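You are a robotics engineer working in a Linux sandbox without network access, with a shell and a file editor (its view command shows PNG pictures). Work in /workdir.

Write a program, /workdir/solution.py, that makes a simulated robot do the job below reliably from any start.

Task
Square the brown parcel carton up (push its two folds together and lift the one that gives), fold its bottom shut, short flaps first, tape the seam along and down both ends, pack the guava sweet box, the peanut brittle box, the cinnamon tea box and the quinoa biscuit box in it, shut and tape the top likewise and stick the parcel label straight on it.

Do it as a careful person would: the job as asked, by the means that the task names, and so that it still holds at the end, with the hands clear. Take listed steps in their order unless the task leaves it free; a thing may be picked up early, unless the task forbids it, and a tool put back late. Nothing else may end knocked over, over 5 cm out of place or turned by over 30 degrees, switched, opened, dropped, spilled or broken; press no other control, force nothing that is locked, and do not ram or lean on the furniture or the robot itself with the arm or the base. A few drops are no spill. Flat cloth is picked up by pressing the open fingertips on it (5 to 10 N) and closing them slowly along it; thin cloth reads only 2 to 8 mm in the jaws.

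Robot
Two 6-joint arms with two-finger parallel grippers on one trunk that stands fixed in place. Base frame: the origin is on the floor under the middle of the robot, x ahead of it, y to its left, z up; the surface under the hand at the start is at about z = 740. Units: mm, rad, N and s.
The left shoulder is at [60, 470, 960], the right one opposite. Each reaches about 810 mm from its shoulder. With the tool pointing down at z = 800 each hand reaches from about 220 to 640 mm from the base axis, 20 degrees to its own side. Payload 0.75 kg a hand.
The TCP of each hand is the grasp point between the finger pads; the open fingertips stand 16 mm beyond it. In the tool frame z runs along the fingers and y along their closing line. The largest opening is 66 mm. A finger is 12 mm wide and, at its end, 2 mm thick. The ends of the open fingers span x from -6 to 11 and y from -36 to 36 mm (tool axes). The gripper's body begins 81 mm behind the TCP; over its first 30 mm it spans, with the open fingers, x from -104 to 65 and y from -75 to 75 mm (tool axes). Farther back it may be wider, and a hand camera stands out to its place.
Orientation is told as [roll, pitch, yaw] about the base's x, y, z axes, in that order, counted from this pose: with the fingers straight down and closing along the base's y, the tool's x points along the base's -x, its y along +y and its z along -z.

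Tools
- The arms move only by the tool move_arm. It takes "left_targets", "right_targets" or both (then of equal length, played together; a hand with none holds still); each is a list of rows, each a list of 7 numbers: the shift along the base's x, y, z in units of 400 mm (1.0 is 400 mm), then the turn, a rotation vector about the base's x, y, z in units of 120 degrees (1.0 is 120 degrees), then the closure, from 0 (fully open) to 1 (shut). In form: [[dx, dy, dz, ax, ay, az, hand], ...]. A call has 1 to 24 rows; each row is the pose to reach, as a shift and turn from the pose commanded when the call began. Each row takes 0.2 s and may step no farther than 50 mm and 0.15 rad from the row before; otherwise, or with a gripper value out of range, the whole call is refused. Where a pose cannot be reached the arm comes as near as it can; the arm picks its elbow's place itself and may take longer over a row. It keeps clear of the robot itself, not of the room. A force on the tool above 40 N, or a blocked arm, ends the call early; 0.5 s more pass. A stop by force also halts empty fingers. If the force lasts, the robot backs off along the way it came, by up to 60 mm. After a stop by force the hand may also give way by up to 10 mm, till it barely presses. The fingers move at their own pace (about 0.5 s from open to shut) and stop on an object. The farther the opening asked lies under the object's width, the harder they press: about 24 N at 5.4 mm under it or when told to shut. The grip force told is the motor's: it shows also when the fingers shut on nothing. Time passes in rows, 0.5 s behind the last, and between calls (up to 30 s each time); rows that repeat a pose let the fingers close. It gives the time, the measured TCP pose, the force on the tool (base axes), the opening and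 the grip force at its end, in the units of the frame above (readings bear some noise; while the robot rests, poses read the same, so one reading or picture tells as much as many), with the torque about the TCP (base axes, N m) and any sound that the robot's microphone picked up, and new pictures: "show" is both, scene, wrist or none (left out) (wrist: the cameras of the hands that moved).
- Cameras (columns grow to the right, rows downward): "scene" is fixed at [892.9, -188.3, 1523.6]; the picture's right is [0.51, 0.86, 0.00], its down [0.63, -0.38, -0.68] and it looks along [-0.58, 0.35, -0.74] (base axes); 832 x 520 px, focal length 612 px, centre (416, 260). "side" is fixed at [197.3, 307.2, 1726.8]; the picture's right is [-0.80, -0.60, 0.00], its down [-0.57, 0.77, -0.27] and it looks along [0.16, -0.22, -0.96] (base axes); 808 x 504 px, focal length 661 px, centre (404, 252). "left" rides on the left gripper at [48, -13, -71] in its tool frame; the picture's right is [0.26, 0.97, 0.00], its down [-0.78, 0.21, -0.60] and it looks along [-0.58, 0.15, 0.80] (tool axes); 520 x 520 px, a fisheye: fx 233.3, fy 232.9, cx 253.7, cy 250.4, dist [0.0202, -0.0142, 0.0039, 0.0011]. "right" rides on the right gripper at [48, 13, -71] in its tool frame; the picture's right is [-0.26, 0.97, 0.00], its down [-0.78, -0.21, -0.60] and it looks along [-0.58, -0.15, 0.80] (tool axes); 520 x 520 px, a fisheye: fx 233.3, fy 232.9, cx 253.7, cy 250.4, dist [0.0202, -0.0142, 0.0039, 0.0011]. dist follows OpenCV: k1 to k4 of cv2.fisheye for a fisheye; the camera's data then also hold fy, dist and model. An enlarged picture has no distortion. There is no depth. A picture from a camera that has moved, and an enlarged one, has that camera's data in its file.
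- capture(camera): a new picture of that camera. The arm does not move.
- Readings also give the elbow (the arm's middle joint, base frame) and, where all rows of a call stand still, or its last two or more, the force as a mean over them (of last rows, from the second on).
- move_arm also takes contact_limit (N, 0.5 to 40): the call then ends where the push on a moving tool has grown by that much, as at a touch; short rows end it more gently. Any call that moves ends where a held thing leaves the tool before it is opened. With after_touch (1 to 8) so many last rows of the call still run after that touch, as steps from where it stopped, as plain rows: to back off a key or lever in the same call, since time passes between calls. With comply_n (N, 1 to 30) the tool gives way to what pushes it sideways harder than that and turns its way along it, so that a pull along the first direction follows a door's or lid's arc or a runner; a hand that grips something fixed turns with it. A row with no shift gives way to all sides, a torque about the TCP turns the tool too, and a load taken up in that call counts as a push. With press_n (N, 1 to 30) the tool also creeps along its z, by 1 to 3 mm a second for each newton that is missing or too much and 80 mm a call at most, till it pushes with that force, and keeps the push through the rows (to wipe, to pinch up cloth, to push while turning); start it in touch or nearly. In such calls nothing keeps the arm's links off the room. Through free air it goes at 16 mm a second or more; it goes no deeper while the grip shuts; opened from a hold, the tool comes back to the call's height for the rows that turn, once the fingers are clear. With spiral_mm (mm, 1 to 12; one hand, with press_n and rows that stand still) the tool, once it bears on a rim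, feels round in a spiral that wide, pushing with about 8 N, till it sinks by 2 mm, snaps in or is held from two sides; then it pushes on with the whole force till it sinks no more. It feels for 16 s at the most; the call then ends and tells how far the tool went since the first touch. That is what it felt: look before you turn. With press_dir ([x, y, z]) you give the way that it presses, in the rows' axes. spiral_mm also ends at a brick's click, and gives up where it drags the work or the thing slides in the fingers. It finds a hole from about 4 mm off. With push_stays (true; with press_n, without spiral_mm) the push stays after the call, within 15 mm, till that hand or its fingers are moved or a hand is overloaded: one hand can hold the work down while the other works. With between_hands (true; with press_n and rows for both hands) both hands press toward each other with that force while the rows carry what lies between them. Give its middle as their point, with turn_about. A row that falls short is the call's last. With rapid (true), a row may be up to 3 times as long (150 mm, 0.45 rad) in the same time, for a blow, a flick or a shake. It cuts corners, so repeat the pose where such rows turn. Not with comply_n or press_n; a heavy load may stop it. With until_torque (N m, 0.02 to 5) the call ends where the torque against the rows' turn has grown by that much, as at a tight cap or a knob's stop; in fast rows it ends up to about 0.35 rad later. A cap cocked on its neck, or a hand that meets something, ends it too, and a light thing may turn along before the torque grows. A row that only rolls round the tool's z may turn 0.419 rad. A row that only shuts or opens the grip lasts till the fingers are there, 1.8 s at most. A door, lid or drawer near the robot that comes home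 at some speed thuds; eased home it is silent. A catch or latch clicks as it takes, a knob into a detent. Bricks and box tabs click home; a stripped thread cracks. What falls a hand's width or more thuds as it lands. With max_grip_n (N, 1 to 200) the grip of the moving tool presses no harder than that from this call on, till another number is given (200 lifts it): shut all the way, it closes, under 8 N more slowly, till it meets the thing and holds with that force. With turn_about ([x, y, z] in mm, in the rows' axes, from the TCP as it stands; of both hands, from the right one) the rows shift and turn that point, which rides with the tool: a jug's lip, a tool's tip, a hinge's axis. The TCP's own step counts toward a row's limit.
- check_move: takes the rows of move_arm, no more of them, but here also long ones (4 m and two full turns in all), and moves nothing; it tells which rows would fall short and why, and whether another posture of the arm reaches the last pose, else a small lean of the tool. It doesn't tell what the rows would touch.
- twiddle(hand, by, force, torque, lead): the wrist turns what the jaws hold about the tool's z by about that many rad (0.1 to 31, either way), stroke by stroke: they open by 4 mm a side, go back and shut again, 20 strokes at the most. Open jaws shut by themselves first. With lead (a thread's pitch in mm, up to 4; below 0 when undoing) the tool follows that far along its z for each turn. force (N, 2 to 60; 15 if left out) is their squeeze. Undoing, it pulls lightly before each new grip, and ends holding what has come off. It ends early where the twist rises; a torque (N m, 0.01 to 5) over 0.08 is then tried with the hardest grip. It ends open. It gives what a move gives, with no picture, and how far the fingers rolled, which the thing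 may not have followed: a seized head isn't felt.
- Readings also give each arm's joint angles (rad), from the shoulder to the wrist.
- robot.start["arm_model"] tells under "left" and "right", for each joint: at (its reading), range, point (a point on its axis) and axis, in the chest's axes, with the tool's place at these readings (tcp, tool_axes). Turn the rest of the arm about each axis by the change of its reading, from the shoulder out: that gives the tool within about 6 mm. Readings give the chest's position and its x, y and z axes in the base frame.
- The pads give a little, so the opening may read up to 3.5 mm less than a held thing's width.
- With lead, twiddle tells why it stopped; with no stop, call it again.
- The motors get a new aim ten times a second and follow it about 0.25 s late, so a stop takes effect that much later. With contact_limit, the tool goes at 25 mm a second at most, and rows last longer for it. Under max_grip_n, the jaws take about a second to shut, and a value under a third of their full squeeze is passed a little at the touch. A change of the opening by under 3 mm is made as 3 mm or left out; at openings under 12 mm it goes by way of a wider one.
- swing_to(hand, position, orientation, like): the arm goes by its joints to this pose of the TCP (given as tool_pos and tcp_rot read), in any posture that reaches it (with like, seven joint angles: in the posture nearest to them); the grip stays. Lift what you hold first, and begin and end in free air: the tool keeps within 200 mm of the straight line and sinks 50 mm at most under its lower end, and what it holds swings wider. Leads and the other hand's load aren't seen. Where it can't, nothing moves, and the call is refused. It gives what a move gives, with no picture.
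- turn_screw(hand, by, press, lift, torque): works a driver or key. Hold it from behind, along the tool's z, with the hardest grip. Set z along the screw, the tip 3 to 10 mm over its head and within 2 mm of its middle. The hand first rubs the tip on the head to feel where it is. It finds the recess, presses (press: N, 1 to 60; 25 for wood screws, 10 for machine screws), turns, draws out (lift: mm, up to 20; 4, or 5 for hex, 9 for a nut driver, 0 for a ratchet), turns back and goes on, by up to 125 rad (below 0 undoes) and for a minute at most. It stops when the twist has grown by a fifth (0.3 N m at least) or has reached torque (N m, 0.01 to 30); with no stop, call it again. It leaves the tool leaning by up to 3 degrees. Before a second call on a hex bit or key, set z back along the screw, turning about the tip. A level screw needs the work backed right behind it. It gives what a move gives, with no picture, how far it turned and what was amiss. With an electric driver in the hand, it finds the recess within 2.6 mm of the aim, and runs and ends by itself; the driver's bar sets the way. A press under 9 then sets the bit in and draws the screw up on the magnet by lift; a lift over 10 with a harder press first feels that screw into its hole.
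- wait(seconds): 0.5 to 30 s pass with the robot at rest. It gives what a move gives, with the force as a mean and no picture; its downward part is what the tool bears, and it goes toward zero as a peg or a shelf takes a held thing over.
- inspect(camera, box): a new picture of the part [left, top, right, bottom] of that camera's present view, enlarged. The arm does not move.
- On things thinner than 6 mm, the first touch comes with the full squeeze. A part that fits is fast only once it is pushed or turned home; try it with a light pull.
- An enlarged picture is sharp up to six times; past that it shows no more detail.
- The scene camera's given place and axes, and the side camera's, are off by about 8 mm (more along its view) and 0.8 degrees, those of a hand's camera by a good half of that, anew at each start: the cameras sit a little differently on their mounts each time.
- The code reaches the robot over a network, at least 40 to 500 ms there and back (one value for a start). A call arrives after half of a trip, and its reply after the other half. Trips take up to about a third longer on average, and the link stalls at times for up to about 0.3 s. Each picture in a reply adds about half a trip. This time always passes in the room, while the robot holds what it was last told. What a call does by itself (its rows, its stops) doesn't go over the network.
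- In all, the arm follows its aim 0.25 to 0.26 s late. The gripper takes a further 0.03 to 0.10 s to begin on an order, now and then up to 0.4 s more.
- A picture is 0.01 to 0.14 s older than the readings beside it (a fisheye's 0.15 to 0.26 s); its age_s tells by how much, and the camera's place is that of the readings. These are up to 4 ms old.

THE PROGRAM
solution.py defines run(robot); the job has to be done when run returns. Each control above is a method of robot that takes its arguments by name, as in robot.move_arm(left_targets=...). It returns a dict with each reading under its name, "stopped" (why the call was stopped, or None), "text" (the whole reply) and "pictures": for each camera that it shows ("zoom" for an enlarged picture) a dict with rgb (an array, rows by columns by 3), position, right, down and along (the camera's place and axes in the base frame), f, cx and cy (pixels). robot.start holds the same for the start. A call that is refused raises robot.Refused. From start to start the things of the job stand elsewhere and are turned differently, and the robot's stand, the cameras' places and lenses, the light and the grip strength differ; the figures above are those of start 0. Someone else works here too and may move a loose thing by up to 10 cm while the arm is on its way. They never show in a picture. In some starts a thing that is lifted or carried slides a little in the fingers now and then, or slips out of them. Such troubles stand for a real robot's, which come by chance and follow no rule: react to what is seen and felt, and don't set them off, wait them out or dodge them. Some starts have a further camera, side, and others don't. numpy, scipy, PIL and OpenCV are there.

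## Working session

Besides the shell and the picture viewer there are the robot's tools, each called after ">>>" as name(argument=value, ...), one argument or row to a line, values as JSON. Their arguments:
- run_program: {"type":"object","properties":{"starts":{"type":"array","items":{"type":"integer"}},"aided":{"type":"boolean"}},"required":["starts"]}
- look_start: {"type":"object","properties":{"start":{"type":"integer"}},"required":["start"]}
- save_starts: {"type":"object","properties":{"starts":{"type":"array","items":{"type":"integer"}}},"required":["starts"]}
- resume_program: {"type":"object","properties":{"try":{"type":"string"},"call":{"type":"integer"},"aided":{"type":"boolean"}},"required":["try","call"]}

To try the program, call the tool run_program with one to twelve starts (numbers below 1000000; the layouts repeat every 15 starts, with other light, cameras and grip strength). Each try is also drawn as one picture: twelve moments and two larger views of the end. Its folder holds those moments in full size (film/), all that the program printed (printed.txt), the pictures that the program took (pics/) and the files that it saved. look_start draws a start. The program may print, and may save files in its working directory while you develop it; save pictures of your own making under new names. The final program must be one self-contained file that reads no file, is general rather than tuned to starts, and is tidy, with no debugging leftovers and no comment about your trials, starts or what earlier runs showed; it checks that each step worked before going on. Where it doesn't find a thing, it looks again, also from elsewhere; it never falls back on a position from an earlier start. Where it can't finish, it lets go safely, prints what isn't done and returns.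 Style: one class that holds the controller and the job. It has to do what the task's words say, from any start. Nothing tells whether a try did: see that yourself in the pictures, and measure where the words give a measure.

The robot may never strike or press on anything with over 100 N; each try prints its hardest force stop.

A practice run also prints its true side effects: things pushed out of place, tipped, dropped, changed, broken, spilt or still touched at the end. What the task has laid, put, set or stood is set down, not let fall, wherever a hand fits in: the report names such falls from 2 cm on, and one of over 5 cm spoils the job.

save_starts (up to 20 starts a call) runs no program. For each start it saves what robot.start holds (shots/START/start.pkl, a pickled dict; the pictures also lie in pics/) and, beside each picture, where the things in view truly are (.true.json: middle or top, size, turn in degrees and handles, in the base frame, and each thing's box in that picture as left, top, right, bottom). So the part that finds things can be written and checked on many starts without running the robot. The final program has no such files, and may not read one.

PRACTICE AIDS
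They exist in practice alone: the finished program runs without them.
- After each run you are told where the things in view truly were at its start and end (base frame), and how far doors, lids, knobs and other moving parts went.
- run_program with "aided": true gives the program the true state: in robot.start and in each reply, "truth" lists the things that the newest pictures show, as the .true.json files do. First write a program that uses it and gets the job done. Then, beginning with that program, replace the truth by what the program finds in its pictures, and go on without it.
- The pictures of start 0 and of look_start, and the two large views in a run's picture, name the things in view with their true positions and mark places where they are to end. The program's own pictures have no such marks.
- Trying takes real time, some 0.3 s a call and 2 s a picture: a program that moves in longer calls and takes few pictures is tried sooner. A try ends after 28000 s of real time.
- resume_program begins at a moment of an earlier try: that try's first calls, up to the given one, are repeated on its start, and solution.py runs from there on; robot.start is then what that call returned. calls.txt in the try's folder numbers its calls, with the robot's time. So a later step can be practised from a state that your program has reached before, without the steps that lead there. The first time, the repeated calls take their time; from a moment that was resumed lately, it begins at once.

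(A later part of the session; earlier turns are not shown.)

```bash
cd /workdir
for k in 39 41; do echo "--- $k"; sed -n '/== 7/,$p' runs/077_start$k/log.txt | grep -E " tape [TF]|hold|loca carton" | cut -c1-120 | head -26; done
```

```text
--- 39
 206   loca carton 1 [422.  264.8  -8.5] moved [ 0.2 -0.5  1.1] err [0.5 1.  0.5] q63 s97 wall 88/88 b:89,89,49,53 t:?,-
 217   hold [-1.   0.  56.  -0.2] 25039 handle [-7.1  0.6  1.5] centre [0.1 1.3 3. ]
 223   hold [-2.5  1.9 55.8 -0.1] 21841 handle [-9.1  1.1  2.2] centre [-1.6  1.   2.5]
 237   hold [-4.5  3.9 53.9 -2.2] 16135 handle [-9.1  2.3  8. ] centre [-1.7  1.4  5.5]
 262   loca carton 0 [423.2 268.2  -9.5] moved [ 1.2  3.5 -1. ] err [ 0.8  2.  -1.1] q73 s98 wall 88/88 b:90,90,90,90 t:
 264   tape False 3 37 37 32 27 20 15 9 3 1 6 12 17 21 24 26 26 21 15 5 6
 264   tape True 89 86 81 91
 266   tape False 1 45 98 100 98 98 96 96 94 96 96 95 93 94 94 92 93 92 91 91 87
 266   tape True 71 69 72 77
 278   hold [-2.8  0.  55.5 -0.1] 25335 handle [-8.5  1.   1.9] centre [-1.2  1.5  2.6]
 284   hold [-2.5 -0.1 55.5 -0.6] 21972 handle [-7.8  1.   0.7] centre [-0.9  1.7  2.5]
 298   hold [-12.5   1.   54.8  -3.6] 18780 handle [-7.9  2.5  5.3] centre [-1.   3.6  4.9]
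 323   loca carton 0 [423.8 268.2  -9. ] moved [0.5 0.  0.5] err [ 1.2  1.7 -0.5] q74 s98 wall 88/88 b:90,90,90,90 t:?,-
 325   tape False 4 37 36 31 27 19 14 6 3 1 6 14 18 22 24 26 24 19 15 5 7
 325   tape True 90 79 91 75
 327   tape False 0 43 99 99 98 97 97 96 96 95 96 94 95 93 93 93 93 93 92 90 84
 327   tape True 77 76 81 70
 339   hold [-0.5  0.2 55.8 -0.2] 26028 handle [-7.8  1.   1.5] centre [-1.1  1.   3.1]
 345   hold [-1.   0.6 55.5 -0.5] 21520 handle [-8.6  0.6  1.1] centre [-0.9  1.7  2.9]
 360   hold [-2.   1.2 55.  -3.6] 17612 handle [-8.   2.6  4.9] centre [-0.8  3.   4.2]
 385   loca carton 0 [424.2 269.   -8.2] moved [0.5 0.8 0.8] err [ 1.5  2.2 -0.1] q74 s98 wall 88/88 b:90,90,90,90 t:?,-
 387   tape False 4 36 33 30 25 19 16 8 0 3 9 14 18 21 23 22 21 15 11 1 4
 387   tape True 88 84 77 81
 389   tape False 1 50 97 98 98 98 97 96 97 97 96 95 95 95 95 93 93 92 91 91 83
 389   tape True 77 78 70 80
 401   hold [ 0.2 -0.5 55.8  0. ] 24983 handle [-7.   0.8  1.7] centre [0.2 1.  2.9]
--- 41
 199   loca carton 1 [419.8 256.5 -11.5] moved [-0.2 -0.8 -0.1] err [ 0.9  1.5 -1. ] q64 s98 wall 89/89 b:88,88,48,53 t:
 210   hold [-2.   1.8 57.   0. ] 23549 handle [-7.4 -0.3 -0.6] centre [-0.1 -0.2  0.9]
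 216   hold [-3.5  3.2 57.  -0.2] 21664 handle [-8.8 -0.6  1.5] centre [-2.3  0.6  2.7]
 230   hold [-5.8  3.2 56.  -2. ] 18757 handle [-10.    1.5   2.6] centre [-2.9  1.6  3.1]
 255   loca carton 0 [421.5 260.5  -9.1] moved [1.8 4.  2.4] err [2.7 1.5 0.1] q73 s98 wall 89/89 b:90,90,90,90 t:?,-0,-
 257   tape False 3 18 17 17 16 13 10 8 3 1 0 6 12 16 18 18 19 16 13 6 1
 257   tape True 85 80 83 78
 259   tape False 1 82 92 92 94 93 92 94 92 94 92 91 91 91 93 92 94 94 93 89 95
 259   tape True 92 92 90 90
 271   hold [-6.   4.4 57.2  0. ] 22745 handle [-8.6 -0.4  1.1] centre [-1.3 -0.9  1.8]
 277   hold [-6.2  4.6 57.2 -0.8] 20583 handle [-8.4  0.1  2.2] centre [-1.9  0.6  2.7]
 291   hold [-10.    6.4  56.9  -3.1] 18849 handle [-11.3   1.8   3.9] centre [-4.2  1.9  3.1]
 316   loca carton 0 [418.2 264.5  -7. ] moved [-3.2  4.   2.1] err [2.2 2.5 0.1] q73 s98 wall 89/89 b:90,90,90,90 t:?,-
 318   tape False 6 16 14 13 13 11 10 8 5 1 1 6 9 11 13 14 14 11 8 1 0
 318   tape True 80 81 78 76
 320   tape False 1 86 93 95 93 93 94 95 93 93 92 94 93 92 94 93 93 94 92 92 89
 320   tape True 93 91 92 89
 332   hold [ 0. -2. 55.  0.] 26933 handle [-6.5 -0.4 -1.6] centre [ 0.7 -0.1  0.6]
 338   hold [-3.2 -0.4 54.5  0. ] 22375 handle [-9.   0.1  2.3] centre [-1.9  0.5  2.8]
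 352   hold [-4.2 -0.9 53.5 -1.5] 21284 handle [-7.7  1.6  1.9] centre [-0.6  1.4  1.4]
 377   loca carton 0 [418.  264.2  -7.8] moved [-0.2 -0.2 -0.8] err [ 2.   2.3 -0.6] q72 s98 wall 89/89 b:90,90,90,90 t:
 379   tape False 6 17 15 15 13 12 11 8 4 1 1 7 11 14 14 16 15 13 10 3 1
 379   tape True 83 81 79 80
 381   tape False 1 85 92 94 94 93 94 95 93 94 93 93 93 94 92 93 95 93 91 92 93
 381   tape True 95 87 89 91
 393   hold [ 0.  -2.  55.1  0. ] 25939 handle [-5.4 -0.4 -1.3] centre [1.  0.1 0.3]
```

```bash
cd /workdir; for d in runs/077_start*; do echo "$d $(grep -E ' tape [TF]|== .* tape the' $d/log.txt | awk '/==/{printf " || "; n=0; next} {n++; if(n%4==2||n%4==0){printf "%s(%s,%s,%s,%s) ", substr($3,1,1),$4,$5,$6,$7} else printf "%s",substr($3,1,1); if(n%4==0) printf "; "}')"; done | cut -c10-330
```

```text
start30  || FT(77,71,67,66) TT(68,68,69,63) ;  || FT(79,80,81,81) TT(74,72,72,73) ; 
start31  || FT(81,80,80,80) TT(81,79,84,81) ; 
start32  || FT(88,87,89,81) TT(84,90,94,88) ;  || FT(99,95,95,94) FT(86,88,84,77) ; FT(94,89,94,92) TT(84,87,83,88) ; 
start33  || FT(78,75,73,69) TT(85,82,88,88) ;  || FT(99,85,91,94) FT(86,89,85,81) ; FT(87,84,93,98) FT(88,87,85,86) ; FT(92,77,76,79) FT(92,91,88,87) ; FT(91,91,89,97) FT(92,89,89,88) ; FT(95,95,99,93) FT(88,85,89,85) ; FT(93,90,94,102) FT(87,92,89,88) ; FT(95,97,98,95) FT(87,92,85,82) ; FT(88,94,93,95) TT(89,90,84,89) 
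start34 
start35  || FT(83,80,81,82) FT(69,70,75,70) ; FT(83,80,82,80) TT(67,68,76,66) ;  || FT(91,89,87,84) FF(3,1,9,8) ; FT(91,89,87,87) FT(66,71,66,63) ; 
start36  || FT(85,89,83,82) TT(87,80,85,85) ;  || FT(92,101,96,95) FT(83,85,93,85) ; FT(102,91,93,91) TT(85,90,84,85) ; 
start37  || FT(83,82,80,75) FT(87,90,86,99) ; FT(84,83,80,78) TT(92,94,88,95) ; 
start38  || FT(87,87,79,79) TT(82,85,92,83) ;  || FT(95,87,88,90) TT(90,84,84,81) ; 
start39  || FT(89,86,81,91) FT(71,69,72,77) ; FT(90,79,91,75) FT(77,76,81,70) ; FT(88,84,77,81) FT(77,78,70,80) ; FT(95,88,78,73) FT(74,78,76,75) ; 
start40  || FT(80,79,74,77) FT(83,87,82,82) ; FT(81,78,74,77) FT(82,82,78,84) ; FT(80,78,75,74) TT(82,82,78,79) ;  || FT(87,89,85,86) FF(6,3,1,1) ; FT(88,86,88,87) TT(79,78,76,75) ; 
start41  || FT(85,80,83,78) FT(92,92,90,90) ; FT(80,81,78,76) FT(93,91,92,89) ; FT(83,81,79,80) FT(95,87,89,91) ; FT(81,78,81,79) FT(95,95,87,86) ; 
```

```bash
cd /workdir; wc -l src/*.py; ls
```

```text
  310 src/00_head.py
  469 src/10_control.py
  169 src/15_sight.py
   41 src/20_survey.py
  328 src/30_carton.py
  143 src/40_tape.py
  202 src/50_pack.py
  113 src/60_run.py
 1775 total
__pycache__
ba.py
build.py
cal.pkl
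dev.py
dry.py
dryall.sh
dv.py
dv_old.py
e1.py
ed.py
ev.py
fitK.py
fitk.py
fitk2.py
fitm.py
fr.pkl
getcal.py
jl.py
job.py
job_old.py
jt.py
kin.py
lay.py
lg.sh
matches.pkl
mont.py
pics
rect.py
rt.py
runs
shots
solution.py
sq.py
sq2.py
sq3.py
sq4.py
src
src_075
src_077
src_old
src_old2
start0
su.py
t1.py
t10.py
t11.py
t12.py
t13.py
t14.py
t15.py
t16.py
t17.py
t18.py
t19.py
t2.py
t20.py
t21.py
t22.py
t22g.py
t23.py
t24.py
t3.py
t30.py
t31.py
t4.py
t40.py
t41.py
t42.py
t43.py
t44.py
t45.py
t46.py
t47.py
t48.py
t49.py
t5.py
t50.py
t6.py
t7.py
t8.py
t9.py
topmap.py
tours.py
v
```

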